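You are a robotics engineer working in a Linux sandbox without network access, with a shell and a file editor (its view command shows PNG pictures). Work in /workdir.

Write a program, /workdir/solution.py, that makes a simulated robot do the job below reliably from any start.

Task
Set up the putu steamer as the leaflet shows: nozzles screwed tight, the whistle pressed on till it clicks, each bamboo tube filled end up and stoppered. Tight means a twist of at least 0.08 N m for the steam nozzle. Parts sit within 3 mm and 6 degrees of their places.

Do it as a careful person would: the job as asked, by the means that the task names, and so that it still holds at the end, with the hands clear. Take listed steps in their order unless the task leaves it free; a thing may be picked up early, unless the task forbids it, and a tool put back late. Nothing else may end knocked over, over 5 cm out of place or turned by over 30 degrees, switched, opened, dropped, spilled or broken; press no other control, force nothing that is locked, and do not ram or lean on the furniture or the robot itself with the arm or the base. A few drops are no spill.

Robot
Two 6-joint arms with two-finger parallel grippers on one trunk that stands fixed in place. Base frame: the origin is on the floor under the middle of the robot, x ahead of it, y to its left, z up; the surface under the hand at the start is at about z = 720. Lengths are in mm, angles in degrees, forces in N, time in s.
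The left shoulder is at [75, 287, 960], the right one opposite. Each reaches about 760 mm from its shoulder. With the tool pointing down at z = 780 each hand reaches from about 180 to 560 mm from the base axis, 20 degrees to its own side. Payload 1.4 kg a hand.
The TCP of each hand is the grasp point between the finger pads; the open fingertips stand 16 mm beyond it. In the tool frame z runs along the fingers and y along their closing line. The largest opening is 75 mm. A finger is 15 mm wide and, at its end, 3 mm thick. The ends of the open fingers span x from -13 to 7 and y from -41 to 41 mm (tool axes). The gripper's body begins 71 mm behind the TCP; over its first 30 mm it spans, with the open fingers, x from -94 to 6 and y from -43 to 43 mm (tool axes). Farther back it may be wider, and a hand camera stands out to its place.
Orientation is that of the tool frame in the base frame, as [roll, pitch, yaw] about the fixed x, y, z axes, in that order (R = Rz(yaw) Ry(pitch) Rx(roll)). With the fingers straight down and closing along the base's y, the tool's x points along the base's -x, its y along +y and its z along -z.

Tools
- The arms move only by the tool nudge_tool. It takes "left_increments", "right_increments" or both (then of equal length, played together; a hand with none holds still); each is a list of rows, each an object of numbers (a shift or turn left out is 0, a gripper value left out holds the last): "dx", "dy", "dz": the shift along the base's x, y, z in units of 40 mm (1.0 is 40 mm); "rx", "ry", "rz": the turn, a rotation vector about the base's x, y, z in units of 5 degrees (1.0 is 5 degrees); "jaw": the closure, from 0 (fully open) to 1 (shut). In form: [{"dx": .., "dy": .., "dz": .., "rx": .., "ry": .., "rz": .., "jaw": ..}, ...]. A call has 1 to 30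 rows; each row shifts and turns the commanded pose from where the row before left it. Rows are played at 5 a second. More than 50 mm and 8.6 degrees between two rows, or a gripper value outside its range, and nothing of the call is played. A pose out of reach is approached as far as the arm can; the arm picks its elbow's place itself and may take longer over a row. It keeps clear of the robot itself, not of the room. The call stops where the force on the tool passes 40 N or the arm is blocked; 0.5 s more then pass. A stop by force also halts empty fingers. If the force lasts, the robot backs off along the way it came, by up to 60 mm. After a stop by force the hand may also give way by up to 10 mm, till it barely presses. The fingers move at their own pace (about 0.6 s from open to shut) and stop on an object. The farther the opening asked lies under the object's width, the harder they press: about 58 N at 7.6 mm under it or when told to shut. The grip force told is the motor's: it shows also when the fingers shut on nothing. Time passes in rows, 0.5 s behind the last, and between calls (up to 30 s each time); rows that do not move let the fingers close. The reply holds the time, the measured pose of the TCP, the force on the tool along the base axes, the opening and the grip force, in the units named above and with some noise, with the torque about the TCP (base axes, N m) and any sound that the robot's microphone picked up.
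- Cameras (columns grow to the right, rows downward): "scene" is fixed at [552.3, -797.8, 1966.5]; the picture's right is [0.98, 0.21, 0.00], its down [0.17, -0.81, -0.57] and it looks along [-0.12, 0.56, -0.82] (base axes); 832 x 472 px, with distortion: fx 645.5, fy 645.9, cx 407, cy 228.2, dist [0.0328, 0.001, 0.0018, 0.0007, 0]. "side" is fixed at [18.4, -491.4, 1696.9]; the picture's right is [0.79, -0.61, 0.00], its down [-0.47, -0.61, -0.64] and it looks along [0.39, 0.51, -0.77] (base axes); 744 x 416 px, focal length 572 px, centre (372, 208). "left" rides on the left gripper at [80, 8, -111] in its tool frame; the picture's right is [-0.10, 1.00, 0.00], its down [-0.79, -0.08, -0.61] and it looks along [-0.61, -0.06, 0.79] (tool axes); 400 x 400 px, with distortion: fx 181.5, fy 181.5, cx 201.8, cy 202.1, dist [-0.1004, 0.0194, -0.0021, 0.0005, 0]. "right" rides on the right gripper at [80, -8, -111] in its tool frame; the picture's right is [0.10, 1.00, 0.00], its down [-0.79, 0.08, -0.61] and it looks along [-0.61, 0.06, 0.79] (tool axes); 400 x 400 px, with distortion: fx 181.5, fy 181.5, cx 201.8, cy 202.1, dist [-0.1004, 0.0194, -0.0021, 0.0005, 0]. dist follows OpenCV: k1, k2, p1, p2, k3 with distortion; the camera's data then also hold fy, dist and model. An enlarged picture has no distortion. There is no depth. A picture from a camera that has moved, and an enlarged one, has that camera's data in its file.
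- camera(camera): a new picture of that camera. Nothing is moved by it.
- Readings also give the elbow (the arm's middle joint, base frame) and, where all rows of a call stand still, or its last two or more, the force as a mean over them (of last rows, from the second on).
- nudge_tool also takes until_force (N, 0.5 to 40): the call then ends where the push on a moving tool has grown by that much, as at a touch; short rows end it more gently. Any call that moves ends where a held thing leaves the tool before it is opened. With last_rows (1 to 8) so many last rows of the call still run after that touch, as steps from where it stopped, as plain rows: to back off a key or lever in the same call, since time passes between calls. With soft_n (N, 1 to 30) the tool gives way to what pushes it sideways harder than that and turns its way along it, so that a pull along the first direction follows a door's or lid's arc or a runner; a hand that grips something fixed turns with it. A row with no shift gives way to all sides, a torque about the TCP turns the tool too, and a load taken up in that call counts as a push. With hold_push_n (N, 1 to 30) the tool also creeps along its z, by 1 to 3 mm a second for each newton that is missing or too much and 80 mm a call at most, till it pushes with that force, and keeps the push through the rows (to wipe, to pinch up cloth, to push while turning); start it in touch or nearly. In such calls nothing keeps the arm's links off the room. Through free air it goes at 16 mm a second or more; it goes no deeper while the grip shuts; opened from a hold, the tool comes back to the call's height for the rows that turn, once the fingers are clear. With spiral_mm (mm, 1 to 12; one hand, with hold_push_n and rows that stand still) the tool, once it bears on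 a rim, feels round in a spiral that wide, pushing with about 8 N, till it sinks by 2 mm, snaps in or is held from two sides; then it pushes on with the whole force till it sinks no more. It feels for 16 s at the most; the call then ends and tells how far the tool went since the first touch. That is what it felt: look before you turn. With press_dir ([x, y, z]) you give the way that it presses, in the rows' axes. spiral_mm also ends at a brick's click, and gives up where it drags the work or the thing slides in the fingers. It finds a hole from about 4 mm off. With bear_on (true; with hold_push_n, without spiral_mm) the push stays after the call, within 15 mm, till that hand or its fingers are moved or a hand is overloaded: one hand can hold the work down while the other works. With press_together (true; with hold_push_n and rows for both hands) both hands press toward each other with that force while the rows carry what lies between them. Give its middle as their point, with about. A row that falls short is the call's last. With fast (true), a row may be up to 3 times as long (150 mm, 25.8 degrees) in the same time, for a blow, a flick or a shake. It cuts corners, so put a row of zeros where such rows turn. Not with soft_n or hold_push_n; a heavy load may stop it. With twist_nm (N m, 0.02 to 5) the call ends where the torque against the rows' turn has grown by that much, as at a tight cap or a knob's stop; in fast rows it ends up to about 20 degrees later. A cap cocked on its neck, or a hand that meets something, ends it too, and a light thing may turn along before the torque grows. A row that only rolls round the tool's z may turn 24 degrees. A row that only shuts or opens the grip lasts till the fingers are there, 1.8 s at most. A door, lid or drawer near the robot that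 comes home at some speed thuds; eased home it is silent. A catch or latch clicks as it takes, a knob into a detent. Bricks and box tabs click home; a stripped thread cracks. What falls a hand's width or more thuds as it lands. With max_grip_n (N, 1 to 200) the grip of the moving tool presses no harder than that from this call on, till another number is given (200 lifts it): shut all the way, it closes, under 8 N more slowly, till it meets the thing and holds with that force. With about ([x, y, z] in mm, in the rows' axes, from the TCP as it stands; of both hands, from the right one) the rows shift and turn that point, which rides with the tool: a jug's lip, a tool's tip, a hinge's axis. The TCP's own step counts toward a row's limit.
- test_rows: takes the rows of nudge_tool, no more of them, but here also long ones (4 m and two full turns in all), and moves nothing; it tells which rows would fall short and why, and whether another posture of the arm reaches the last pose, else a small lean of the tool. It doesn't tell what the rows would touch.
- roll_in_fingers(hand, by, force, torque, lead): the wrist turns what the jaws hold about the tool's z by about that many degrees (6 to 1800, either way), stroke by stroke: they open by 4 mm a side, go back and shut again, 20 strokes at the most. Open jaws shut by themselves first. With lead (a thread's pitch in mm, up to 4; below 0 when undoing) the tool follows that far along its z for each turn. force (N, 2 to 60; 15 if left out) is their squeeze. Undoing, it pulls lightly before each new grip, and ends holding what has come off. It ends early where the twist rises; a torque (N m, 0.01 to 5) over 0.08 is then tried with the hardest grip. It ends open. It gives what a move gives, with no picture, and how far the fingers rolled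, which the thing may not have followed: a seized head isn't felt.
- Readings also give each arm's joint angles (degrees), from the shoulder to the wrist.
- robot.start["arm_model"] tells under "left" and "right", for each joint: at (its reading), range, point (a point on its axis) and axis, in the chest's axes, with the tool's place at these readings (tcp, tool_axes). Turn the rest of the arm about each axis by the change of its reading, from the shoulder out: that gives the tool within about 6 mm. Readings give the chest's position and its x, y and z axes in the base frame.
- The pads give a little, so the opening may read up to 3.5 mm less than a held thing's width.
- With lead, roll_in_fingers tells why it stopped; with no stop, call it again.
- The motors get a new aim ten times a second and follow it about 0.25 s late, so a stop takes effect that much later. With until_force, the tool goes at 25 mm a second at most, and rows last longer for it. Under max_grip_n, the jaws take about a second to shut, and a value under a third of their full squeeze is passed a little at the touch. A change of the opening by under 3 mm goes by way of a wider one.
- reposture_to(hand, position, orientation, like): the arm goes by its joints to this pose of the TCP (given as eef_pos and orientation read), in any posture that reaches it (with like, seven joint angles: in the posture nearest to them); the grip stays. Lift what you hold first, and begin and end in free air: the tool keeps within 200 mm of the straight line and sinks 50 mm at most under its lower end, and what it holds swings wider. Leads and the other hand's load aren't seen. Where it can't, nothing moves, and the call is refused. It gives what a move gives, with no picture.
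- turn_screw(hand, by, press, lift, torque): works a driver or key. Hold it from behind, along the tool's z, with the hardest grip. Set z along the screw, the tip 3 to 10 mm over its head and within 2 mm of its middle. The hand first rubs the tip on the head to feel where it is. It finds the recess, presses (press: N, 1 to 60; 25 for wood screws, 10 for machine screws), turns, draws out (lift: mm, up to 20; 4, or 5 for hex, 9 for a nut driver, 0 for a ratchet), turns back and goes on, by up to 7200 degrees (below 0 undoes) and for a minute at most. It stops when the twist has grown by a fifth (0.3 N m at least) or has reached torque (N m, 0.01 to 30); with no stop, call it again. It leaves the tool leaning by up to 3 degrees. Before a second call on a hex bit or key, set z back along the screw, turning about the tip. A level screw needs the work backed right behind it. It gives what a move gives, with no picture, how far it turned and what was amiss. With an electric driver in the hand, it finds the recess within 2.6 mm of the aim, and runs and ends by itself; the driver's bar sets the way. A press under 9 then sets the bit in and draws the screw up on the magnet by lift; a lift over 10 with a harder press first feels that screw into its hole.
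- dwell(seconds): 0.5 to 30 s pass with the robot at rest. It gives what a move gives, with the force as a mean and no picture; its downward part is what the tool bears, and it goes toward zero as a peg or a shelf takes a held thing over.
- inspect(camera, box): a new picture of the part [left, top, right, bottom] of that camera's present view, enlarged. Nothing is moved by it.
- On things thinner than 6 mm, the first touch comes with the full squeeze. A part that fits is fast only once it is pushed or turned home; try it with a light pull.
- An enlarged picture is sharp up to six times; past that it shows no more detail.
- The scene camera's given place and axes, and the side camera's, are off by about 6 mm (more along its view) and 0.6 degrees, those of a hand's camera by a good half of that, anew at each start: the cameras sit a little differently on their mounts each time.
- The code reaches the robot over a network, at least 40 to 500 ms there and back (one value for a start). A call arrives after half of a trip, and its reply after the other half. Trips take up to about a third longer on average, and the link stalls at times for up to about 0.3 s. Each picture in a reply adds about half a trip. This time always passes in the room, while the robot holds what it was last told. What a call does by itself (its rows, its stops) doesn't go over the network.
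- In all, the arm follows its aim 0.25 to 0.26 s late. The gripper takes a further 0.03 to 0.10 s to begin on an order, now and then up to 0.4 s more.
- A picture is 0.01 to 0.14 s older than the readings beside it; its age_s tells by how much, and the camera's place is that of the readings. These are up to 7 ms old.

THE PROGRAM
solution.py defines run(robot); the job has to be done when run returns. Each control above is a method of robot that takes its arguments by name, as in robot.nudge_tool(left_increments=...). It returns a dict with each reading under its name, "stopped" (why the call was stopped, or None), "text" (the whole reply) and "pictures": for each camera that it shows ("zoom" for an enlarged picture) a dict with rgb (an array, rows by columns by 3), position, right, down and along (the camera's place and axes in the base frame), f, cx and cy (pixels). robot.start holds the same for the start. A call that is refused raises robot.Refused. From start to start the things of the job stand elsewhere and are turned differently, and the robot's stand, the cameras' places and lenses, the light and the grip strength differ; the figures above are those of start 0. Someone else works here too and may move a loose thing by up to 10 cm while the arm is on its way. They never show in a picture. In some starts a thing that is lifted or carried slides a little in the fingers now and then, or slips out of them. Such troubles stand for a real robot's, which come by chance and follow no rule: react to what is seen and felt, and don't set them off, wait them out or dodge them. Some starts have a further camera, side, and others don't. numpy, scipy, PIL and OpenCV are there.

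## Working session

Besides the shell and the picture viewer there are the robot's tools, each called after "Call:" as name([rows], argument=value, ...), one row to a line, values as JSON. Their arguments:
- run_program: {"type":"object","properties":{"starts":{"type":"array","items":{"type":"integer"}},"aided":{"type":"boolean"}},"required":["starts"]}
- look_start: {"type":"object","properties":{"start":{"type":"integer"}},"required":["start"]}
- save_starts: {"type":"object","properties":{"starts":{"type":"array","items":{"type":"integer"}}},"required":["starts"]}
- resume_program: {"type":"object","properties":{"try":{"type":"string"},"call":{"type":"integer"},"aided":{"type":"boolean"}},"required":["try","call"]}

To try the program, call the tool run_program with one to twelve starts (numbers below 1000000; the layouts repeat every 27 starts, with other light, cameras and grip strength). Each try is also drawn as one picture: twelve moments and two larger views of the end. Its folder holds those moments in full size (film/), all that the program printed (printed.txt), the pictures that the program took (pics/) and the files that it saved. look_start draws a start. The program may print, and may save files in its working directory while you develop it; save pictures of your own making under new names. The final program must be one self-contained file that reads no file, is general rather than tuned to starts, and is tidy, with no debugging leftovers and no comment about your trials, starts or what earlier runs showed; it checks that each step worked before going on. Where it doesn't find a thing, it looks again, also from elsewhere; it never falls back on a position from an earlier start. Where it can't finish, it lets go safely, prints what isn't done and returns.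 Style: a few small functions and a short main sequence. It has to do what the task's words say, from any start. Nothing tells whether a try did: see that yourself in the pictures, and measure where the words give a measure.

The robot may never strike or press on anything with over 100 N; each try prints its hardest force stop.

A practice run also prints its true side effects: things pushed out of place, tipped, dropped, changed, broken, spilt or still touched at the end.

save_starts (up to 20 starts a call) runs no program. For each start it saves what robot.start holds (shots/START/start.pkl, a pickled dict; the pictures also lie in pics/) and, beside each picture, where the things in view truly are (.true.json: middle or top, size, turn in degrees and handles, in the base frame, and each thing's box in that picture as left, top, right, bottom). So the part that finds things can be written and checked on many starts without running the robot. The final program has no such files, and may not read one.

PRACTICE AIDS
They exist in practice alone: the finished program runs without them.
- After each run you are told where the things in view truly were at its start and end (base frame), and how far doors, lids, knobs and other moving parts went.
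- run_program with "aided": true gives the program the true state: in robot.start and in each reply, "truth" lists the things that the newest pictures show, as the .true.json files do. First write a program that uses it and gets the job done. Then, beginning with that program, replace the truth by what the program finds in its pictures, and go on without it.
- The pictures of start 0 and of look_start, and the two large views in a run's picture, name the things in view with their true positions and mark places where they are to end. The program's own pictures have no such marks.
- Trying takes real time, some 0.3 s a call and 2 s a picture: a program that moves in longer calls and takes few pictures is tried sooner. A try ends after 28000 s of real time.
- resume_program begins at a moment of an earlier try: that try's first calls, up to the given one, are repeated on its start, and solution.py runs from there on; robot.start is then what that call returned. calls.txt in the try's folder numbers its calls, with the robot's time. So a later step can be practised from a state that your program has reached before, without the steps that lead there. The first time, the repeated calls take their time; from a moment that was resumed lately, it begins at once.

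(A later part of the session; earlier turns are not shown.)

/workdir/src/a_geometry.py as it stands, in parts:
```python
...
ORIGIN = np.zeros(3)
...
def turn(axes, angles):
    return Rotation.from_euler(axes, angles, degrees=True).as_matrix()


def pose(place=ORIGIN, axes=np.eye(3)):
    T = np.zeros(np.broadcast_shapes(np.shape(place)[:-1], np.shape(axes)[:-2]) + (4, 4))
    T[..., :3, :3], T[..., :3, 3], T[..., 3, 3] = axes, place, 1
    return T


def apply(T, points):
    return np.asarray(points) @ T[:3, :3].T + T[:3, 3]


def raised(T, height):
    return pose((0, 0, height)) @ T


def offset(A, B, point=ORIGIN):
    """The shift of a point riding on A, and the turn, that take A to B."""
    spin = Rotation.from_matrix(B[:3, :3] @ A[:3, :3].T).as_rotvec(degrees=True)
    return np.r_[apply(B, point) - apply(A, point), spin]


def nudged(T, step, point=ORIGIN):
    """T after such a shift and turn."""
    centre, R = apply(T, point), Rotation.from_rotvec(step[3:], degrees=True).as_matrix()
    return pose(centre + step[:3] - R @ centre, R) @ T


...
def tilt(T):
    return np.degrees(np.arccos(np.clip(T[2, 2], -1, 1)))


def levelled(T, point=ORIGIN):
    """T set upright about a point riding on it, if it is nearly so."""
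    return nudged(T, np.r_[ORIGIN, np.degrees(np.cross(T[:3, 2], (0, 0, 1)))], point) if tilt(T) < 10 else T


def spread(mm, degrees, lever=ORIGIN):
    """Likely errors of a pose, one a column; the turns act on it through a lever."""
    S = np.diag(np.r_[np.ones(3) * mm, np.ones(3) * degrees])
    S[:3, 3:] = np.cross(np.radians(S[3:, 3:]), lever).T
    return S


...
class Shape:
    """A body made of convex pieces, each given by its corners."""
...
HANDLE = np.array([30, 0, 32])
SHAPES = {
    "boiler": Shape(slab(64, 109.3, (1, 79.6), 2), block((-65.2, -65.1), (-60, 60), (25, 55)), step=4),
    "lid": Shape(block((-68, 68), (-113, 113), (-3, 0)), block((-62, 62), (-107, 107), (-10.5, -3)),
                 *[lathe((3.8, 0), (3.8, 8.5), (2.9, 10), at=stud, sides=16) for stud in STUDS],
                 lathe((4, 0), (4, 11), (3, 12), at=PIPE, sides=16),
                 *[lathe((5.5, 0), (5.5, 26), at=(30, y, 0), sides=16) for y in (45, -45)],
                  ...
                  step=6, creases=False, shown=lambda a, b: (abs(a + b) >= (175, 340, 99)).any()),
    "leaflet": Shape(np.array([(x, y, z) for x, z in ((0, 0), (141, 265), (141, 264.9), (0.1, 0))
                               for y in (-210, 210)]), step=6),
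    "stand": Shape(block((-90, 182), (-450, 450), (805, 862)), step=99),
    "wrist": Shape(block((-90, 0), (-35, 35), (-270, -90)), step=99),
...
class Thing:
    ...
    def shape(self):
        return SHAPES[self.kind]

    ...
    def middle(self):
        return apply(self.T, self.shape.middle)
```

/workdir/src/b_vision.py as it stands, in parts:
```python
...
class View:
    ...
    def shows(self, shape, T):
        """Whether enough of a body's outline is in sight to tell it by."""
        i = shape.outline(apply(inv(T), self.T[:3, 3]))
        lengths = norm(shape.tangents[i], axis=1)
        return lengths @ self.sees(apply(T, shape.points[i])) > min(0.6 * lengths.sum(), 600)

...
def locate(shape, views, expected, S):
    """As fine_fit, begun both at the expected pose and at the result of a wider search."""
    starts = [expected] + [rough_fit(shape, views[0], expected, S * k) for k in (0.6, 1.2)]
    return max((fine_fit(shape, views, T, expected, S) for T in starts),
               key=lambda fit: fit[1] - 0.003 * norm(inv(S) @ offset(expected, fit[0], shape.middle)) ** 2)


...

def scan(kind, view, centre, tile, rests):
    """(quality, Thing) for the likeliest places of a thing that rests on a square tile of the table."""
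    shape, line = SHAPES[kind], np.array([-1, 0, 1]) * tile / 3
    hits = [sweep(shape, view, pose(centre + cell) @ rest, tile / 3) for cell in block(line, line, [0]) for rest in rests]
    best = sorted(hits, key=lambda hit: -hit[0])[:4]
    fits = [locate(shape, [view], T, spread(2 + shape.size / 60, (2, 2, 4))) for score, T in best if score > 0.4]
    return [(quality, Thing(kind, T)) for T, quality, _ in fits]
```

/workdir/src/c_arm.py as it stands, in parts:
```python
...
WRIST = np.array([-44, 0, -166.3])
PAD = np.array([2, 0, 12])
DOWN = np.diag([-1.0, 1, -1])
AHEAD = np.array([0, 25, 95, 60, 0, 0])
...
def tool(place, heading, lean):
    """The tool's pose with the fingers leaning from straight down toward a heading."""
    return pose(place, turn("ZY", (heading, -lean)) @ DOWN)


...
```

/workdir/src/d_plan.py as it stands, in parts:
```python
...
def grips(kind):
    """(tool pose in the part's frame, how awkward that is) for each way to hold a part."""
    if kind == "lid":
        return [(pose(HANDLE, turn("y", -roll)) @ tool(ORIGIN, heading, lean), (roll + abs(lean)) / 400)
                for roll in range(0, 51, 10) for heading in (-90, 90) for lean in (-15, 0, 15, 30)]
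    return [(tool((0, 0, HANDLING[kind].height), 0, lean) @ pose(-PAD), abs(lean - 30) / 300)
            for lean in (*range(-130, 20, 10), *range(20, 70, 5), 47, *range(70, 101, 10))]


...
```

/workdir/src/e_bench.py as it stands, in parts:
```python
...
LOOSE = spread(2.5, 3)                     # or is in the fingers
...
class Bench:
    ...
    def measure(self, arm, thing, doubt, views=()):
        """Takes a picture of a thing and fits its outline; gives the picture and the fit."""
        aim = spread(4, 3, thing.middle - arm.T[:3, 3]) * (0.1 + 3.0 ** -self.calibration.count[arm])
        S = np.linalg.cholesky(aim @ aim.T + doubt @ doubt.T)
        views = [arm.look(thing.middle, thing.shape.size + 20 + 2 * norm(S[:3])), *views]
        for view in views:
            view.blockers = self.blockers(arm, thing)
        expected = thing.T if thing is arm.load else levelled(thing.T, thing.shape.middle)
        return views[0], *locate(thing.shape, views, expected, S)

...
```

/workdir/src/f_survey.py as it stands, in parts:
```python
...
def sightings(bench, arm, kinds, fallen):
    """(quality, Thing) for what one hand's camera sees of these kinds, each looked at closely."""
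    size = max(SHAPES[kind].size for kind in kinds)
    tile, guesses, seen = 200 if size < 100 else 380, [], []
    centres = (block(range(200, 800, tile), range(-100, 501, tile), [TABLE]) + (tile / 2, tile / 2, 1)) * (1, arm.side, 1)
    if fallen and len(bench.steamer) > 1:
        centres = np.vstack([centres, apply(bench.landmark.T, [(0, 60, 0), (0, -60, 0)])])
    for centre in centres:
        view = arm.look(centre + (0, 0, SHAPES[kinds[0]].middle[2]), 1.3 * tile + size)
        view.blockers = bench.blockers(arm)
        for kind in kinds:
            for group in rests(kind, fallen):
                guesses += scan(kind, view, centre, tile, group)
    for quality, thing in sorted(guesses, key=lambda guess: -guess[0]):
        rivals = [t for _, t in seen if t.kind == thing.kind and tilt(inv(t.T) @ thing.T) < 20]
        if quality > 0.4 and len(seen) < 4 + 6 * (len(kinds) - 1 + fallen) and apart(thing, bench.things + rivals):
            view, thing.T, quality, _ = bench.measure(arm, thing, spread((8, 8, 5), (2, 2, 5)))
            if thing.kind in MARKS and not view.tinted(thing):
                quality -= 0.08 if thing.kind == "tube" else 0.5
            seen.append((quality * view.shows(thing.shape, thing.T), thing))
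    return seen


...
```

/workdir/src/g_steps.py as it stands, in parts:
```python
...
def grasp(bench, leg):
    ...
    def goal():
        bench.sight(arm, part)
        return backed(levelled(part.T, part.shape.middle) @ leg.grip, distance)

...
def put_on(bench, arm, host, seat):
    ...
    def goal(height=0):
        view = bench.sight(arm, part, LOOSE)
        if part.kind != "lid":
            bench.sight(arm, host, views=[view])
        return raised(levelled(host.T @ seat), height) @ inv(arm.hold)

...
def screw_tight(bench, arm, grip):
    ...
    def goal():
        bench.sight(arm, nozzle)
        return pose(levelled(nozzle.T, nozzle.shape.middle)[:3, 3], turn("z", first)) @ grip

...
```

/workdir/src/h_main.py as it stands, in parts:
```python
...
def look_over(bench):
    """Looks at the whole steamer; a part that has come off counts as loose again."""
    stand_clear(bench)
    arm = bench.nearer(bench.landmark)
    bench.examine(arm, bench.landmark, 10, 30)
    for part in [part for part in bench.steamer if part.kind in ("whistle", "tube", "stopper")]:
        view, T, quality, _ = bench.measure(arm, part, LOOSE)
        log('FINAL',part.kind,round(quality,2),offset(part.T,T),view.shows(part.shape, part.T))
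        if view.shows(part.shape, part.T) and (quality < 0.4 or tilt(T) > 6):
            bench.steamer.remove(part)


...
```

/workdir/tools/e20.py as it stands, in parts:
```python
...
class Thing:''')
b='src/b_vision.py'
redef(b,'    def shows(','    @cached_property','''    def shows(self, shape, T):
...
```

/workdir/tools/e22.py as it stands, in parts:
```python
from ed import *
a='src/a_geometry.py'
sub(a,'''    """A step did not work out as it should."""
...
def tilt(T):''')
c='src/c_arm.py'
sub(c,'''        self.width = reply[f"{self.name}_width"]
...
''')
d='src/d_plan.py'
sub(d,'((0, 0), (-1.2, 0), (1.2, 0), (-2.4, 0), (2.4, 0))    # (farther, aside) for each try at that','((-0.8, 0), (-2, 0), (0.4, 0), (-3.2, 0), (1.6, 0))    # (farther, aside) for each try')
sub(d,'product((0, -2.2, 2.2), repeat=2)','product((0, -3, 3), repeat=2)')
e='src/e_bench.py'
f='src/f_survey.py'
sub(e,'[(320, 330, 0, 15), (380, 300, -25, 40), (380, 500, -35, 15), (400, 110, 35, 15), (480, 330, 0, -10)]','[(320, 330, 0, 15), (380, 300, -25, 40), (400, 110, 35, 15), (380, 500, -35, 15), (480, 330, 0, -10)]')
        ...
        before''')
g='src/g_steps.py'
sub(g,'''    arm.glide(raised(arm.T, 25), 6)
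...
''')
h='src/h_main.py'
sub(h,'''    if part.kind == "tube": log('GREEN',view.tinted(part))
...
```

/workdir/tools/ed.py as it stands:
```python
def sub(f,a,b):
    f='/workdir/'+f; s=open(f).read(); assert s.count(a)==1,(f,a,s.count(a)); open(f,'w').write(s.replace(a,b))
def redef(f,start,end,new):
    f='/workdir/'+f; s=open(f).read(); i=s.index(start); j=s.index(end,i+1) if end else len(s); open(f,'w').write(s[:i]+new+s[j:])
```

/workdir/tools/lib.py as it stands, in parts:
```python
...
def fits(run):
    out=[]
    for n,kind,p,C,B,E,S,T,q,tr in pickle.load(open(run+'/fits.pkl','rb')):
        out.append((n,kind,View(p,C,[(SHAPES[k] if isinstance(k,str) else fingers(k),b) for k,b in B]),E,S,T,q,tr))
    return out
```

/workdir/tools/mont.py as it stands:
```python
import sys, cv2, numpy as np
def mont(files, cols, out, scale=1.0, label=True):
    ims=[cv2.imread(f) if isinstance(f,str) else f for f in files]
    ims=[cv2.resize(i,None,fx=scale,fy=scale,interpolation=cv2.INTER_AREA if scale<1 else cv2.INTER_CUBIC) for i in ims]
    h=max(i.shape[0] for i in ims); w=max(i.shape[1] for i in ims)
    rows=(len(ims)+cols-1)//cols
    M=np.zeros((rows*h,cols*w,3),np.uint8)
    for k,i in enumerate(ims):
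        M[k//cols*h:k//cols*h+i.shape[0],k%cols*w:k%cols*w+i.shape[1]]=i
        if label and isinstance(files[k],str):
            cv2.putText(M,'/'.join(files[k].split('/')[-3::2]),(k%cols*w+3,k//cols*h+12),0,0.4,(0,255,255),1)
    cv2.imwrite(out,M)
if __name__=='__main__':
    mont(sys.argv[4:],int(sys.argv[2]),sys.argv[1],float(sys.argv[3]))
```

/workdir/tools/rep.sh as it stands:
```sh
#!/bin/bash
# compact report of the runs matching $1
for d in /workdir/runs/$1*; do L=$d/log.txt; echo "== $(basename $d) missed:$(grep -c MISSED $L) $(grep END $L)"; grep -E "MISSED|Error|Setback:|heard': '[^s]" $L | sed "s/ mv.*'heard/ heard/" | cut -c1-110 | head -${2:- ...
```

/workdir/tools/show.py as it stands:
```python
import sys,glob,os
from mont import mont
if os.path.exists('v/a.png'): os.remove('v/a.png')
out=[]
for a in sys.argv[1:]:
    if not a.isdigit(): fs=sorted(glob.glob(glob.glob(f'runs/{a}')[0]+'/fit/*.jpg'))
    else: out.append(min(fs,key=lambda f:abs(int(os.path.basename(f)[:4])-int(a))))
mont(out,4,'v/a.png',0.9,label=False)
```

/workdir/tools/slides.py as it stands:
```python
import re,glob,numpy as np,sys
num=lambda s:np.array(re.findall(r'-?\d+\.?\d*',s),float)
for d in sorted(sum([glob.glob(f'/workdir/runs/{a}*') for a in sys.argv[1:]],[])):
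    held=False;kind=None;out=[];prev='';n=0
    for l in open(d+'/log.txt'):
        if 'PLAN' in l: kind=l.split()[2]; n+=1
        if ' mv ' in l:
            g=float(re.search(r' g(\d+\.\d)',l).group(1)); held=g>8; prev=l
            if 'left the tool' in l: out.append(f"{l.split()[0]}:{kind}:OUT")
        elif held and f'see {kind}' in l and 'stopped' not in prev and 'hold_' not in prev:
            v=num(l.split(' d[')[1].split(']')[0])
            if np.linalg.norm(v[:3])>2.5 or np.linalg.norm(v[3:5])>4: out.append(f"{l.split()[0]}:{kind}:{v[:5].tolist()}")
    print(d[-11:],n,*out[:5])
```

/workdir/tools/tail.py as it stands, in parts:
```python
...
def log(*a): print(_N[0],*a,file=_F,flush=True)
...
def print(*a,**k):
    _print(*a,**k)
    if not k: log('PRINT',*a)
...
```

```bash
cd /workdir; awk '$1>=160 && $1<=172' runs/021_start37/log.txt | cut -c1-230; python3 - <<'E'
import pickle
s,M=pickle.load(open('/workdir/runs/021_start37/moves.pkl','rb'))
for n,h,k,r in M:
    if n==169: print(r['text'][:700])
E
awk '$1>=191 && $1<=250' runs/021_start38/log.txt | grep "see lid" | cut -c1-170;  python3 tools/show.py '021*37' 168 214 '021*38' 205 222 240 248 '021*37' 486 
```

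```text
160  see lid q0.93 at[491.6 501.  734.3] tilt0.7 d[ 0.  -0.   0.1  0.7  0.3 -0. ] sd[0.2 0.3 0.5] ([493.0, 499.0, 750.0], -90.0, 0)
161   mv l n8 [ 2.3 -0.2 -5.   0.  -0.   0. ] until=15 -> [523.7 496.1 765.8] F[0.1 0.1 0.8] M[-0.02, 0.03, -0.01] w28.5 g0.0 t215 
162  see lid q0.92 at[491.4 500.9 734.2] tilt0.7 d[-0.2 -0.1 -0.2  0.7  0.3  0. ] sd[0.2 0.3 0.5] ([493.0, 499.0, 750.0], -90.0, 0)
163   mv l n8 [-0.9 -0.2 -1.6 -0.   0.  -0. ] until=15 -> [522.5 496.4 763.3] F[-1.8 -1.2  0.7] M[-0.01, 0.03, 0.01] w28.5 g0.1 t218 
164  see lid q0.93 at[491.1 501.7 734. ] tilt0.8 d[-0.2  0.8 -0.1  0.7  0.3  0.1] sd[0.2 0.3 0.5] ([493.0, 499.0, 750.0], -90.0, 0)
165   mv l n3 [0 0 0 0 0 0] max_g=58 -> [523.  496.7 762.7] F[-2.  -1.2  1. ] M[0.05, 0.08, -0.09] w11.3 g51.1 t220 
166   mv l n3 [0 0 0 0 0 0] max_g=58 -> [523.  496.7 762.7] F[-1.7 -0.9  1.7] M[0.08, 0.08, -0.08] w11.3 g51.0 t221 
167   mv l n7 [-0.1 -0.1 25.   0.  -0.   0. ]  -> [522.6 496.4 781.9] F[ 1.4  1.2 -4.4] M[-0.02, -0.09, 0.0] w11.3 g50.8 t223 
168  see lid q0.92 at[490.7 501.4 754.2] tilt1.1 d[-0.1 -0.1  0.8  0.3 -0.4  0.2] sd[0.3 0.3 0.6] ([492.0, 499.0, 767.0], -90.0, 0)
169   mv l n20 [  35.6 -354.4   92.7   -0.2   -1.1    1.1]  -> [558.2 407.4 882.2] F[-2.8 -1.  -0.3] M[-0.01, -0.04, 0.0] w0.0 g39.4 t226 {'stopped': 'row 9 (left hand): the held thing left the tool; the comman'}
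169 PRINT Trying again: the lid slipped out of the fingers.
170   mv l n3 [0 0 0 0 0 0] max_g=200 -> [557.8 406.8 881.4] F[1.1 0.4 0.1] M[0.01, -0.02, -0.01] w28.9 g0.1 t228 
171   mv l n11 [-16.2   0.2  47.3  -0.    0.   -0. ]  -> [541.8 407.7 927. ] F[ 0.4  0.3 -0.9] M[0.03, 0.02, 0.01] w28.9 g0.0 t231 
172   mv l n21 [ -59.  -250.1  -41.1   34.4  -15.3 -107. ]  -> [481.3 154.9 887.8] F[ 1.7 -0.8 -0.1] M[-0.01, 0.0, 0.06] w28.9 g0.1 t236 
clock: 226.4
left_eef_pos: [558.2, 407.4, 882.2]
left_orientation: [-162.2, -13.0, -96.2]
left_contact_force: [-2.8, -1.0, -0.3]
left_wrist_torque: [-0.01, -0.04, 0.0]
left_width: 0.0
left_gripper_force: 39.4
left_joint angles: [-22.7, 52.7, 0.0, 55.7, 61.5, 70.4, 64.9]
left_elbow: [272.1, 388.9, 1120.1]
right_eef_pos: [322.2, -329.9, 999.3]
right_orientation: [178.9, 16.4, 178.8]
right_contact_force: [0.3, 0.0, -0.4]
right_wrist_torque: [0.0, 0.0, -0.01]
right_width: 3.9
right_gripper_force: 0.0
right_joint angles: [-7.3, -7.1, 0.0, 106.3, 64.6, 87.1, -5.9]
right_elbow: [47.0, -298.1, 1222.1]
left joints allow a turn about the tool's z of: [190.0, -50.0]
chest position: [-0.0, -0.2, 960.0]

206  see lid q0.38 at[544.7 357.  727.4] tilt0.3 d[-13.    5.6  -7.1   0.3  -0.1  -0.3] sd[1.6 0.6 1.3]
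207  see lid q0.40 at[538.8 356.5 732.2] tilt2.5 d[-19.5   5.4  -2.3  -0.9  -2.3   0. ] sd[1.8 0.9 1.9]
221  see lid q0.51 at[851.9 466.8 731.8] tilt1.0 d[-1.  -1.4 -1.4  0.8 -0.6 -3.9] sd[4.3 2.  2.4]
222  see lid q0.52 at[296.  661.3 732.2] tilt0.3 d[ 1.2  0.6 -1.   0.1  0.3 -0.3] sd[1.5 2.8 3.6]
223  see lid q0.60 at[800.5 175.6 735.3] tilt5.2 d[ 0.6 -9.   0.8 -0.6 -5.2  0.5] sd[5.  2.4 3.4]
228  see lid q0.74 at[ 786.2 -153.4  738.5] tilt3.3 d[ 0.5  7.4  1.8 -1.5 -2.9  3. ] sd[5.1 1.8 4. ]
229  see lid q0.48 at[ 325.9 -660.4  746.4] tilt1.0 d[-2.3  2.6  4.1 -0.4  1.   0.4] sd[1.2 1.9 2.3]
230  see lid q0.45 at[ 519.5 -367.5  737. ] tilt1.3 d[  2.7 -17.2   0.1  -0.1   1.3  -1. ] sd[1.3 0.8 1.7]
231  see lid q0.35 at[531.8  88.1 743.7] tilt0.4 d[24.6  3.8  9.1 -0.3 -0.3 -1. ] sd[2.5 4.5 3.5]
238  see lid q0.59 at[669.4 350.6 742.3] tilt5.2 d[-4.7  1.6 -1.6 -1.2  5.1 -3.9] sd[1.3 0.4 0.9] ([660.0, 349.0, 755.0], -90.0, 10)
239  see lid q0.50 at[544.  364.1 731.1] tilt0.8 d[ 5.9  1.7 -5.1  0.3 -0.8  0.7] sd[1.1 0.6 1.2]
240  see lid q0.42 at[628.6 534.7 740.1] tilt2.8 d[ 4.9 -1.6  1.7 -2.7  0.9  0.4] sd[2.2 0.9 1.8]
241  see lid q0.39 at[809.1 216.  738.3] tilt4.4 d[ 3.1  4.4  2.6 -1.2 -4.2 -1. ] sd[3.6 1.2 2. ]
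246  see lid q0.46 at[ 693.7 -281.8  729.7] tilt2.0 d[ 5.8 -1.7 -4.8 -0.5 -1.9 -0.3] sd[2.8 1.5 2.1]
247  see lid q0.50 at[ 518.6 -274.1  749.7] tilt5.8 d[ 1.2 -1.9  9.6 -1.8 -5.5 -1.5] sd[0.9 0.4 1.2]
248  see lid q0.65 at[ 805.5 -107.8  730.8] tilt0.5 d[-6.7 12.7 -2.9 -0.5  0.2  7.8] sd[5.5 1.5 3.2]
250  see lid q0.71 at[ 806.6 -115.8  732. ] tilt0.1 d[ 1.1 -8.1  1.2 -0.1 -0.  -7. ] sd[10.6  3.8  7.3]
```

View /workdir/v/a.png

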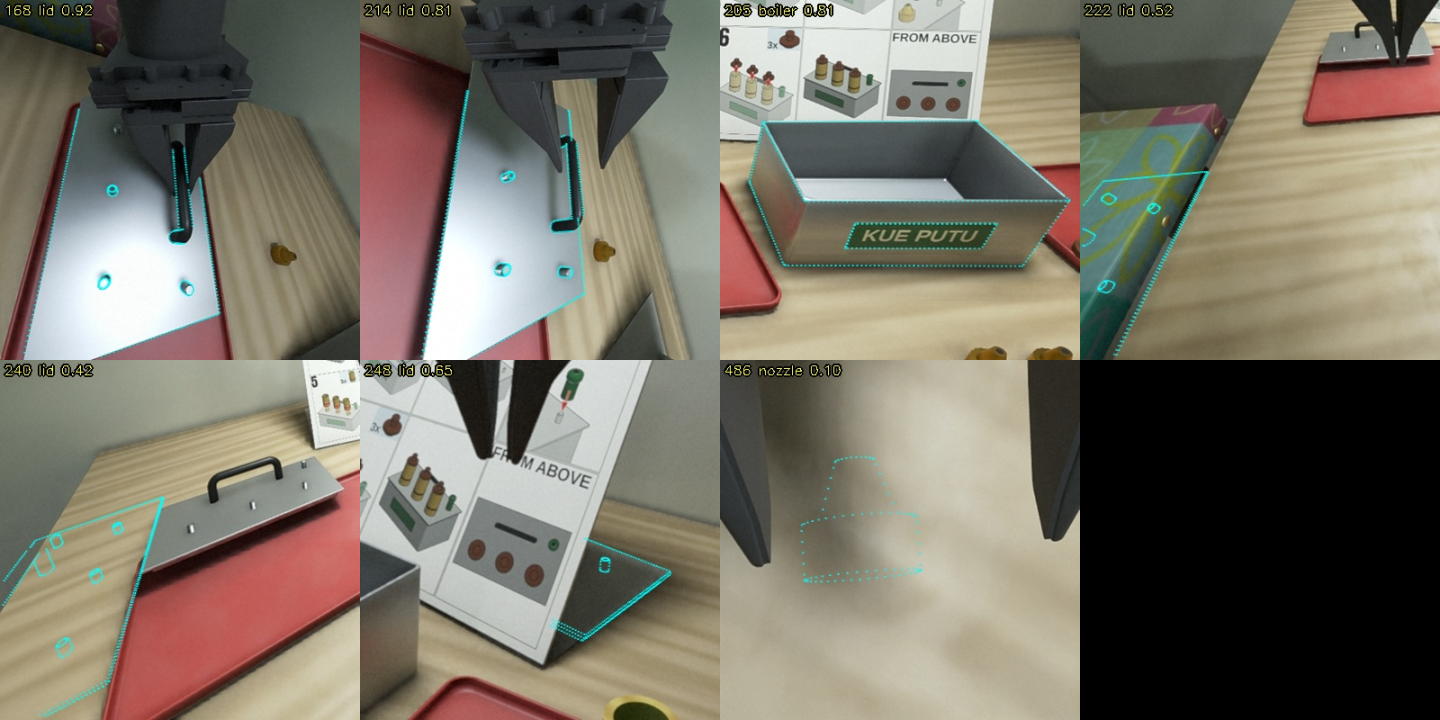

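```bash
cd /workdir/tools; python3 slides.py 021; cat > e23.py <<'E'
from ed import *
a='src/a_geometry.py'
redef(a,'def levelled(','def spread(','')
sub(a,'''        return apply(self.T, self.shape.middle)
''','''        return apply(self.T, self.shape.middle)

    @property
    def levelled(self):
        """The pose, set upright if it is nearly so."""
        if tilt(self.T) > (3 if self.kind == "lid" else 10):
            return self.T
        return nudged(self.T, np.r_[ORIGIN, np.degrees(np.cross(self.T[:3, 2], (0, 0, 1)))], self.shape.middle)
''')
sub(a,'''    "leaflet": Shape(np.array([(x, y, z) for x, z in ((0, 0), (141, 265), (141, 264.9), (0.1, 0))
                               for y in (-210, 210)]), step=6),
''','''    "leaflet": Shape(np.array([(x, y, z) for x, z in ((0, 0), (150, 260), (220, 0)) for y in (-210.0, 210.0)]),
                     step=6, shown=lambda a, b: max(a[0], b[0]) < 200),
''')
b='src/b_vision.py'
sub(b,'def scan(kind, view, centre, tile, rests):','def scan(kind, view, centre, tile, rests, askew):')
sub(b,'spread(2 + shape.size / 60, (2, 2, 4))','spread(2 + shape.size / 60, askew)')
d='src/d_plan.py'
sub(d,'''        return [(pose(HANDLE, turn("y", -roll)) @ tool(ORIGIN, heading, lean), (roll + abs(lean)) / 400)
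                for roll''','''        return [(pose(HANDLE, turn("y", -roll)) @ tool(ORIGIN, heading, lean) @ pose(-DEEP), (roll + abs(lean)) / 400)
                for roll''')
sub('src/c_arm.py','''PAD = np.array([2, 0, 12])
''','''PAD = np.array([2, 0, 12])      # where the fingers hold a small part,
DEEP = np.array([-9, 0, -7])    # and where the lid's handle
''')
sub('src/e_bench.py','levelled(thing.T, thing.shape.middle)','thing.levelled')
f='src/f_survey.py'
sub(f,'scan(kind, view, centre, tile, group)','scan(kind, view, centre, tile, group, askew)')
sub(f,'spread((8, 8, 5), (2, 2, 5))','spread((8, 8, 5), askew)')
sub(f,'''    tile, guesses, seen = 200 if size < 100 else 380, [], []
''','''    tile, guesses, seen = 200 if size < 100 else 380, [], []
    askew = (5, 5, 5) if "lid" in kinds else (2, 2, 4)
''')
g='src/g_steps.py'
sub(g,'levelled(part.T, part.shape.middle)','part.levelled')
sub(g,'levelled(nozzle.T, nozzle.shape.middle)','nozzle.levelled')
sub(g,'raised(levelled(host.T @ seat), height)','raised(Thing(part.kind, host.T @ seat).levelled, height)')
h='src/h_main.py'
sub(h,'''part.kind in ("whistle", "tube", "stopper")]:
        view, T, quality, _ = bench.measure(arm, part, LOOSE)
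        log('FINAL',part.kind,round(quality,2),offset(part.T,T),view.shows(part.shape, part.T))
        if view.shows(part.shape, part.T) and (quality < 0.4 or tilt(T) > 6):''','''part.kind in ("tube", "stopper")]:
        _, T, quality, _ = bench.measure(arm, part, LOOSE)
        log('FINAL',part.kind,round(quality,2),offset(part.T,T))
        if quality < 0.4 or tilt(T) > 6:''')
E
python3 e23.py; grep -n "levelled" ../src/*.py | cut -c1-140;  ./build.sh | tail -1 | cut -c1-300; (OMP_NUM_THREADS=1 python3 t14.py 3 5 10 > /tmp/a.txt &  OMP_NUM_THREADS=1 python3 t14.py 9 11 12 > /tmp/b.txt; wait); cat /tmp/a.txt /tmp/b.txt | cut -c1-60
cat > t17.py <<'E'
from lib import *
for n,kind,v,E,S,T,q,tr in fits('/workdir/runs/021_start38'):
    if kind=='leaflet' and q>.6 or n in(238,239,221,222,247):
        S=spread((8,8,5),(5,5,5) if kind=='lid' else (2,2,4)); T2,q2,_=locate(SHAPES[kind],[v],E,S); T3,q3,_=locate(SHAPES[kind],[v],Thing(kind,T2).levelled,S); print(n,kind,round(q,2),round(q2,2),round(q3,2),T3[:3,3],round(tilt(T3),1))
E
OMP_NUM_THREADS=1 python3 t17.py
```

```text
021_start37 9 169:lid:OUT
021_start38 7 187:lid:OUT
../src/a_geometry.py:222:    def levelled(self):
../src/e_bench.py:111:        expected = thing.T if thing is arm.load else thing.levelled
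../src/g_steps.py:23:        return backed(part.levelled @ leg.grip, distance)
../src/g_steps.py:81:        return raised(Thing(part.kind, host.T @ seat).levelled, height) @ inv(arm.hold)
../src/g_steps.py:142:        return pose(nozzle.levelled[:3, 3], turn("z", first)) @ grip
['410 PRINT Trying again: the nozzle does not sit in its place.', '423 PRINT Stopping: a nozzle could not be put on.', '423 PRINT Not put on: nozzle, nozzle, nozzle, whistle, tube, tube, tube, stopper, stopper, stopper', '423 END cpu 9.467839659']
3 4s lil25:0.76 nol30:0.97 nol30:0.98 nol50:0.39@726,345 whr
5 4s lil52:0.74 nol47:0.88 nol45:0.50 nor45:0.87 whr45:0.93 
10 5s lil25:0.74 nol47:0.93 nol30:0.98 nol30:0.89 whr45:0.82
9 4s lil33:0.74 nol30:0.92 nol35:0.97 nol30:0.87 whr50:0.83 
11 5s lil50:0.77 nol35:0.94 nor45:0.89 nor30:0.94 whr35:0.89
12 5s lil42:0.74 nol30:0.95 nor30:0.96 nor47:0.75 whr30:0.99
65 leaflet 0.98 0.97 0.97 [712.36  21.02 722.38] 0.7
71 leaflet 0.97 0.9 0.9 [722.46  20.2  717.15] 0.1
221 lid 0.51 0.52 0.52 [855.6  467.8  729.68] 2.5
222 lid 0.52 0.52 0.52 [296.15 661.49 732.07] 0.6
238 lid 0.59 0.8 0.79 [662.62 350.18 741.33] 10.9
239 lid 0.5 0.49 0.5 [543.85 365.87 730.63] 6.3
247 lid 0.5 0.49 0.48 [ 517.82 -273.67  751.7 ] 7.8
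```

Call:
run_program(starts=[14,15,16,17,18,19])

```text
start 14: the program ran to its end; ended at 1429 s after 951 calls; force stops 0; side effects: none; picture: runs/022_start14/film.png
truly, at the start (base frame, mm): putu boiler middle [511.0, 249.0, 760.0], turned -83.0 degrees; boiler lid middle [470.0, 620.0, 750.0], turned -91.0 degrees; bamboo tube middle [527.0, 44.0, 756.0], turned -90.0 degrees; wooden stopper middle [447.0, 44.0, 740.0], turned -90.0 degrees; bamboo tube middle [507.0, -62.0, 756.0], turned 142.0 degrees; wooden stopper middle [447.0, -34.0, 740.0], turned -90.0 degrees; bamboo tube middle [525.0, -154.0, 756.0], turned -40.0 degrees; wooden stopper middle [572.0, -290.0, 736.0], turned -48.0 degrees; steam nozzle middle [340.0, 324.0, 733.0], turned -102.0 degrees; steam nozzle middle [346.0, 146.0, 733.0], turned 106.0 degrees; steam nozzle middle [346.0, 245.0, 733.0], turned 63.0 degrees; steam whistle middle [409.0, -248.0, 738.0], turned 168.0 degrees; red bamboo tray middle [493.0, -66.0, 726.0], turned -90.0 degrees
truly, at the end (base frame, mm): putu boiler middle [462.0, 272.0, 760.0], turned -81.0 degrees; boiler lid middle [463.0, 273.0, 818.0], turned -81.0 degrees; bamboo tube middle [424.0, 338.0, 835.0], turned -50.0 degrees; wooden stopper middle [423.0, 338.0, 875.0], turned -50.0 degrees; bamboo tube middle [436.0, 269.0, 835.0], turned -169.0 degrees; wooden stopper middle [435.0, 269.0, 875.0], turned -50.0 degrees; bamboo tube middle [447.0, 200.0, 835.0], turned 10.0 degrees; wooden stopper middle [447.0, 199.0, 875.0], turned 19.0 degrees; steam nozzle middle [425.0, 338.0, 816.0], turned -131.0 degrees; steam nozzle middle [446.0, 200.0, 816.0], turned 116.0 degrees; steam nozzle middle [435.0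, 269.0, 816.0], turned 23.0 degrees; steam whistle middle [511.0, 194.0, 821.0], turned -179.0 degrees; red putu tray middle [469.0, 575.0, 726.0], turned -91.0 degrees; red bamboo tray middle [493.0, -66.0, 726.0], turned -90.0 degrees
The steamer is set up.

start 15: the program ran to its end; ended at 1389 s after 1010 calls; force stops 0; side effects: none; picture: runs/022_start15/film.png
truly, at the start (base frame, mm): putu boiler middle [516.0, 54.0, 760.0], turned -88.0 degrees; boiler lid middle [503.0, 426.0, 750.0], turned -90.0 degrees; bamboo tube middle [536.0, -160.0, 756.0], turned -94.0 degrees; wooden stopper middle [454.0, -125.0, 740.0], turned -17.0 degrees; bamboo tube middle [532.0, -229.0, 756.0], turned -153.0 degrees; wooden stopper middle [450.0, -233.0, 740.0], turned -94.0 degrees; bamboo tube middle [487.0, -380.0, 756.0], turned -166.0 degrees; wooden stopper middle [432.0, -295.0, 740.0], turned -44.0 degrees; steam nozzle middle [630.0, 309.0, 733.0], turned -175.0 degrees; steam nozzle middle [364.0, 314.0, 733.0], turned 92.0 degrees; steam nozzle middle [389.0, -21.0, 733.0], turned -53.0 degrees; steam whistle middle [475.0, -508.0, 738.0], turned 124.0 degrees; red bamboo tray middle [494.0, -268.0, 726.0], turned -94.0 degrees
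truly, at the end (base frame, mm): putu boiler middle [517.0, 54.0, 760.0], turned -88.0 degrees; boiler lid middle [516.0, 55.0, 818.0], turned -88.0 degrees; bamboo tube middle [487.0, 124.0, 835.0], turned -32.0 degrees; wooden stopper middle [487.0, 124.0, 875.0], turned 25.0 degrees; bamboo tube middle [489.0, 54.0, 835.0], turned -110.0 degrees; wooden stopper middle [489.0, 54.0, 875.0], turned -62.0 degrees; bamboo tube middle [491.0, -15.0, 835.0], turned -114.0 degrees; wooden stopper middle [491.0, -16.0, 875.0], turned -13.0 degrees; steam nozzle middle [488.0, 54.0, 816.0], turned 158.0 degrees; steam nozzle middle [486.0, 124.0, 816.0], turned 64.0 degrees; steam nozzle middle [490.0, -16.0, 816.0], turned -50.0 degrees; steam whistle middle [554.0, -30.0, 821.0], turned 172.0 degrees; red bamboo tray middle [494.0, -268.0, 726.0], turned -94.0 degrees; red putu tray middle [503.0, 381.0, 726.0], turned -90.0 degrees
The steamer is set up.

start 16: the program ran to its end; ended at 1393 s after 1001 calls; force stops 0; side effects: none; picture: runs/022_start16/film.png
truly, at the start (base frame, mm): putu boiler middle [529.0, 1.0, 760.0], turned -85.0 degrees; boiler lid middle [497.0, 364.0, 750.0], turned -89.0 degrees; bamboo tube middle [520.0, -216.0, 756.0], turned 41.0 degrees; wooden stopper middle [447.0, -206.0, 740.0], turned -90.0 degrees; bamboo tube middle [527.0, -284.0, 756.0], turned -90.0 degrees; wooden stopper middle [447.0, -284.0, 740.0], turned -90.0 degrees; bamboo tube middle [527.0, -362.0, 756.0], turned -90.0 degrees; wooden stopper middle [441.0, -342.0, 740.0], turned -85.0 degrees; steam nozzle middle [366.0, -138.0, 733.0], turned -102.0 degrees; steam nozzle middle [412.0, 112.0, 733.0], turned 15.0 degrees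; steam nozzle middle [368.0, -36.0, 733.0], turned -108.0 degrees; steam whistle middle [493.0, -498.0, 738.0], turned -174.0 degrees; red bamboo tray middle [493.0, -316.0, 726.0], turned -90.0 degrees; red putu tray middle [497.0, 319.0, 726.0], turned -89.0 degrees
truly, at the end (base frame, mm): putu boiler middle [529.0, 1.0, 760.0], turned -85.0 degrees; boiler lid middle [529.0, 0.0, 818.0], turned -85.0 degrees; bamboo tube middle [496.0, 68.0, 835.0], turned 77.0 degrees; wooden stopper middle [496.0, 68.0, 875.0], turned -66.0 degrees; bamboo tube middle [500.0, -2.0, 835.0], turned -60.0 degrees; wooden stopper middle [499.0, -3.0, 875.0], turned -53.0 degrees; bamboo tube middle [508.0, -72.0, 835.0], turned -44.0 degrees; wooden stopper middle [508.0, -73.0, 875.0], turned -52.0 degrees; steam nozzle middle [508.0, -72.0, 816.0], turned -94.0 degrees; steam nozzle middle [495.0, 68.0, 816.0], turned 11.0 degrees; steam nozzle middle [501.0, -2.0, 816.0], turned -103.0 degrees; steam whistle middle [573.0, -82.0, 821.0], turned -131.0 degrees; red putu tray middle [497.0, 319.0, 726.0], turned -89.0 degrees; red bamboo tray middle [493.0, -316.0, 726.0], turned -90.0 degrees
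Trying again: the nozzle is not where it was.
The steamer is set up.

start 17: the program ran to its end; ended at 1622 s after 963 calls; force stops 0; side effects: none; picture: runs/022_start17/film.png
truly, at the start (base frame, mm): putu boiler middle [519.0, 96.0, 760.0], turned -91.0 degrees; boiler lid middle [485.0, 454.0, 750.0], turned -90.0 degrees; bamboo tube middle [517.0, -111.0, 756.0], turned -91.0 degrees; wooden stopper middle [430.0, -128.0, 740.0], turned -163.0 degrees; bamboo tube middle [515.0, -189.0, 756.0], turned -91.0 degrees; wooden stopper middle [435.0, -187.0, 740.0], turned -91.0 degrees; bamboo tube middle [436.0, -331.0, 756.0], turned -131.0 degrees; wooden stopper middle [433.0, -265.0, 740.0], turned -91.0 degrees; steam nozzle middle [613.0, 349.0, 733.0], turned 129.0 degrees; steam nozzle middle [274.0, 363.0, 733.0], turned 140.0 degrees; steam nozzle middle [403.0, 101.0, 733.0], turned 31.0 degrees; steam whistle middle [549.0, -317.0, 742.0], turned 63.0 degrees; red putu tray middle [485.0, 409.0, 726.0], turned -90.0 degrees; red bamboo tray middle [481.0, -220.0, 726.0], turned -91.0 degrees
truly, at the end (base frame, mm): putu boiler middle [518.0, 96.0, 760.0], turned -91.0 degrees; boiler lid middle [518.0, 97.0, 818.0], turned -91.0 degrees; bamboo tube middle [493.0, 167.0, 835.0], turned -73.0 degrees; wooden stopper middle [493.0, 166.0, 875.0], turned -104.0 degrees; bamboo tube middle [492.0, 98.0, 835.0], turned -46.0 degrees; wooden stopper middle [492.0, 98.0, 875.0], turned -61.0 degrees; bamboo tube middle [490.0, 27.0, 835.0], turned -82.0 degrees; wooden stopper middle [490.0, 27.0, 875.0], turned -62.0 degrees; steam nozzle middle [492.0, 167.0, 816.0], turned 100.0 degrees; steam nozzle middle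 [490.0, 97.0, 816.0], turned -178.0 degrees; steam nozzle middle [488.0, 27.0, 816.0], turned 30.0 degrees; steam whistle middle [552.0, 10.0, 821.0], turned 117.0 degrees; red putu tray middle [485.0, 409.0, 726.0], turned -90.0 degrees; red bamboo tray middle [481.0, -220.0, 726.0], turned -91.0 degrees
The steamer is set up.

start 18: the program ran to its end; ended at 1323 s after 939 calls; force stops 0; side effects: none; picture: runs/022_start18/film.png
truly, at the start (base frame, mm): putu boiler middle [572.0, 188.0, 760.0], turned -85.0 degrees; boiler lid middle [511.0, 547.0, 750.0], turned -83.0 degrees; bamboo tube middle [577.0, -6.0, 756.0], turned -90.0 degrees; wooden stopper middle [497.0, -6.0, 740.0], turned -90.0 degrees; bamboo tube middle [577.0, -84.0, 756.0], turned -90.0 degrees; wooden stopper middle [497.0, -84.0, 740.0], turned -90.0 degrees; bamboo tube middle [357.0, -148.0, 752.0], turned 44.0 degrees; wooden stopper middle [519.0, -194.0, 740.0], turned -26.0 degrees; steam nozzle middle [657.0, 514.0, 733.0], turned 110.0 degrees; steam nozzle middle [432.0, 117.0, 733.0], turned 45.0 degrees; steam nozzle middle [435.0, 266.0, 733.0], turned 153.0 degrees; steam whistle middle [366.0, -266.0, 738.0], turned 113.0 degrees; red putu tray middle [516.0, 502.0, 726.0], turned -83.0 degrees; steamer leaflet middle [769.0, 135.0, 853.0], turned -91.0 degrees
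truly, at the end (base frame, mm): putu boiler middle [571.0, 188.0, 760.0], turned -85.0 degrees; boiler lid middle [570.0, 189.0, 818.0], turned -85.0 degrees; bamboo tube middle [538.0, 256.0, 835.0], turned -65.0 degrees; wooden stopper middle [537.0, 256.0, 875.0], turned -52.0 degrees; bamboo tube middle [543.0, 186.0, 835.0], turned -55.0 degrees; wooden stopper middle [543.0, 186.0, 875.0], turned -64.0 degrees; bamboo tube middle [550.0, 117.0, 835.0], turned 12.0 degrees; wooden stopper middle [551.0, 117.0, 875.0], turned 18.0 degrees; steam nozzle middle [549.0, 116.0, 816.0], turned 74.0 degrees; steam nozzle middle [542.0, 186.0, 816.0], turned 61.0 degrees; steam nozzle middle [536.0, 256.0, 816.0], turned 159.0 degrees; steam whistle middle [614.0, 106.0, 821.0], turned 85.0 degrees; red putu tray middle [516.0, 502.0, 726.0], turned -83.0 degrees; red bamboo tray middle [543.0, -116.0, 726.0], turned -90.0 degrees
The steamer is set up.

start 19: the program ran to its end; ended at 1743 s after 1012 calls; force stops 0; side effects: none; picture: runs/022_start19/film.png
truly, at the start (base frame, mm): putu boiler middle [528.0, -8.0, 760.0], turned -96.0 degrees; boiler lid middle [502.0, 353.0, 750.0], turned -91.0 degrees; bamboo tube middle [333.0, -187.0, 752.0], turned 87.0 degrees; wooden stopper middle [453.0, -175.0, 740.0], turned -7.0 degrees; bamboo tube middle [270.0, -242.0, 752.0], turned 26.0 degrees; wooden stopper middle [437.0, -259.0, 740.0], turned 94.0 degrees; bamboo tube middle [536.0, -396.0, 756.0], turned -157.0 degrees; wooden stopper middle [706.0, -251.0, 736.0], turned 12.0 degrees; steam nozzle middle [337.0, 292.0, 733.0], turned -40.0 degrees; steam nozzle middle [371.0, -86.0, 733.0], turned -175.0 degrees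; steam nozzle middle [406.0, 55.0, 733.0], turned 126.0 degrees; steam whistle middle [521.0, -471.0, 742.0], turned 161.0 degrees; red bamboo tray middle [493.0, -316.0, 726.0], turned -90.0 degrees; red putu tray middle [502.0, 308.0, 726.0], turned -91.0 degrees; steamer leaflet middle [739.0, 51.0, 853.0], turned -94.0 degrees
truly, at the end (base frame, mm): putu boiler middle [528.0, -7.0, 760.0], turned -96.0 degrees; boiler lid middle [527.0, -8.0, 818.0], turned -96.0 degrees; bamboo tube middle [508.0, 66.0, 835.0], turned 52.0 degrees; wooden stopper middle [509.0, 66.0, 875.0], turned 22.0 degrees; bamboo tube middle [493.0, -75.0, 835.0], turned -40.0 degrees; wooden stopper middle [498.0, -4.0, 875.0], turned 120.0 degrees; bamboo tube middle [498.0, -4.0, 835.0], turned -111.0 degrees; wooden stopper middle [494.0, -74.0, 875.0], turned 46.0 degrees; steam nozzle middle [506.0, 65.0, 816.0], turned -43.0 degrees; steam nozzle middle [492.0, -74.0, 816.0], turned -178.0 degrees; steam nozzle middle [499.0, -5.0, 816.0], turned 130.0 degrees; steam whistle middle [554.0, -97.0, 821.0], turned -158.0 degrees; red bamboo tray middle [493.0, -316.0, 726.0], turned -90.0 degrees; red putu tray middle [502.0, 308.0, 726.0], turned -91.0 degrees
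The steamer is set up.
```

```bash
cd /workdir; tools/rep.sh 022 8; python3 tools/slides.py 022
```

```text
== 022_start14 missed:1 951 END cpu 183.767315815
634 MISSED whistle [ 0.   0.2 10.7 -0.1 -0.3 -0.2] [-0.4 -0.7  0. ]
== 022_start15 missed:1 1010 END cpu 186.752376652
260 MISSED nozzle [ 1.  -0.1 11.4  0.5  0.5 -1. ] [-0.7  0.4  0. ]
== 022_start16 missed:0 1001 END cpu 189.653465141
== 022_start17 missed:1 963 END cpu 178.621631778
180 MISSED lid [ 5.3 -0.   4.3  0.2 -3.3  0.3] [ 0. -0. -0.]
== 022_start18 missed:1 939 END cpu 185.089880224
666 MISSED whistle [ 0.4  0.4 10.7  0.2 -0.8 -0.1] [-0.7 -0.4  0. ]
== 022_start19 missed:0 1012 END cpu 188.462325332
022_start14 11
022_start15 11 890:stopper:[0.6, -2.1, 3.0, -0.7, -0.6]
022_start16 12 161:lid:[1.6, -0.2, -2.6, 0.1, -4.4]
022_start17 11
022_start18 11
022_start19 11
```

```bash
cd /workdir; ls; ls src tools runs | head -120; wc -l src/*.py; cat tools/build.sh
```

```text
dev
pics
runs
shots
solution.py
src
start0
tools
v
runs:
002_start0
003_start0
004_start0
004_start1
004_start8
005_start8
006_start1
007_start7
008_start10
008_start2
008_start3
008_start4
008_start5
008_start9
009_start1
010_start2
010_start31
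011_start1
012_start1
013_start3
014_start8
015_start8
016_start28
016_start30
016_start33
016_start34
016_start36
016_start39
017_start30
017_start33
017_start34
017_start36
018_start34
018_start39
019_start29
019_start30
019_start31
019_start32
019_start33
019_start36
020_start57
020_start58
020_start59
020_start63
021_start37
021_start38
022_start14
022_start15
022_start16
022_start17
022_start18
022_start19

src:
a_geometry.py
b_vision.py
c_arm.py
d_plan.py
e_bench.py
f_survey.py
g_steps.py
h_main.py

tools:
__pycache__
build.sh
dbg.py
e20.py
e21.py
e22.py
e23.py
ed.py
kin0.py
layouts.py
lib.py
m1.py
mont.py
ov.py
rep.sh
show.py
slides.py
smoke.py
t1.py
t10.py
t11.py
t12.py
t13.py
t14.py
t15.py
t16.py
t17.py
t18.py
t19.py
t2.py
t20.py
t21.py
t22.py
t23.py
t24.py
t25.py
t26.py
t3.py
t4.py
t5.py
t6.py
t7.py
t8.py
t9.py
tail.py
x1.py
x2.py
x3.py
x4.py
x5.py
x6.py
  228 src/a_geometry.py
  174 src/b_vision.py
  147 src/c_arm.py
  158 src/d_plan.py
  145 src/e_bench.py
  115 src/f_survey.py
  167 src/g_steps.py
  151 src/h_main.py
 1285 total
#!/bin/bash
cd /workdir; cat src/*.py tools/tail.py $1 > solution.py && OMP_NUM_THREADS=1 python3 tools/smoke.py
```

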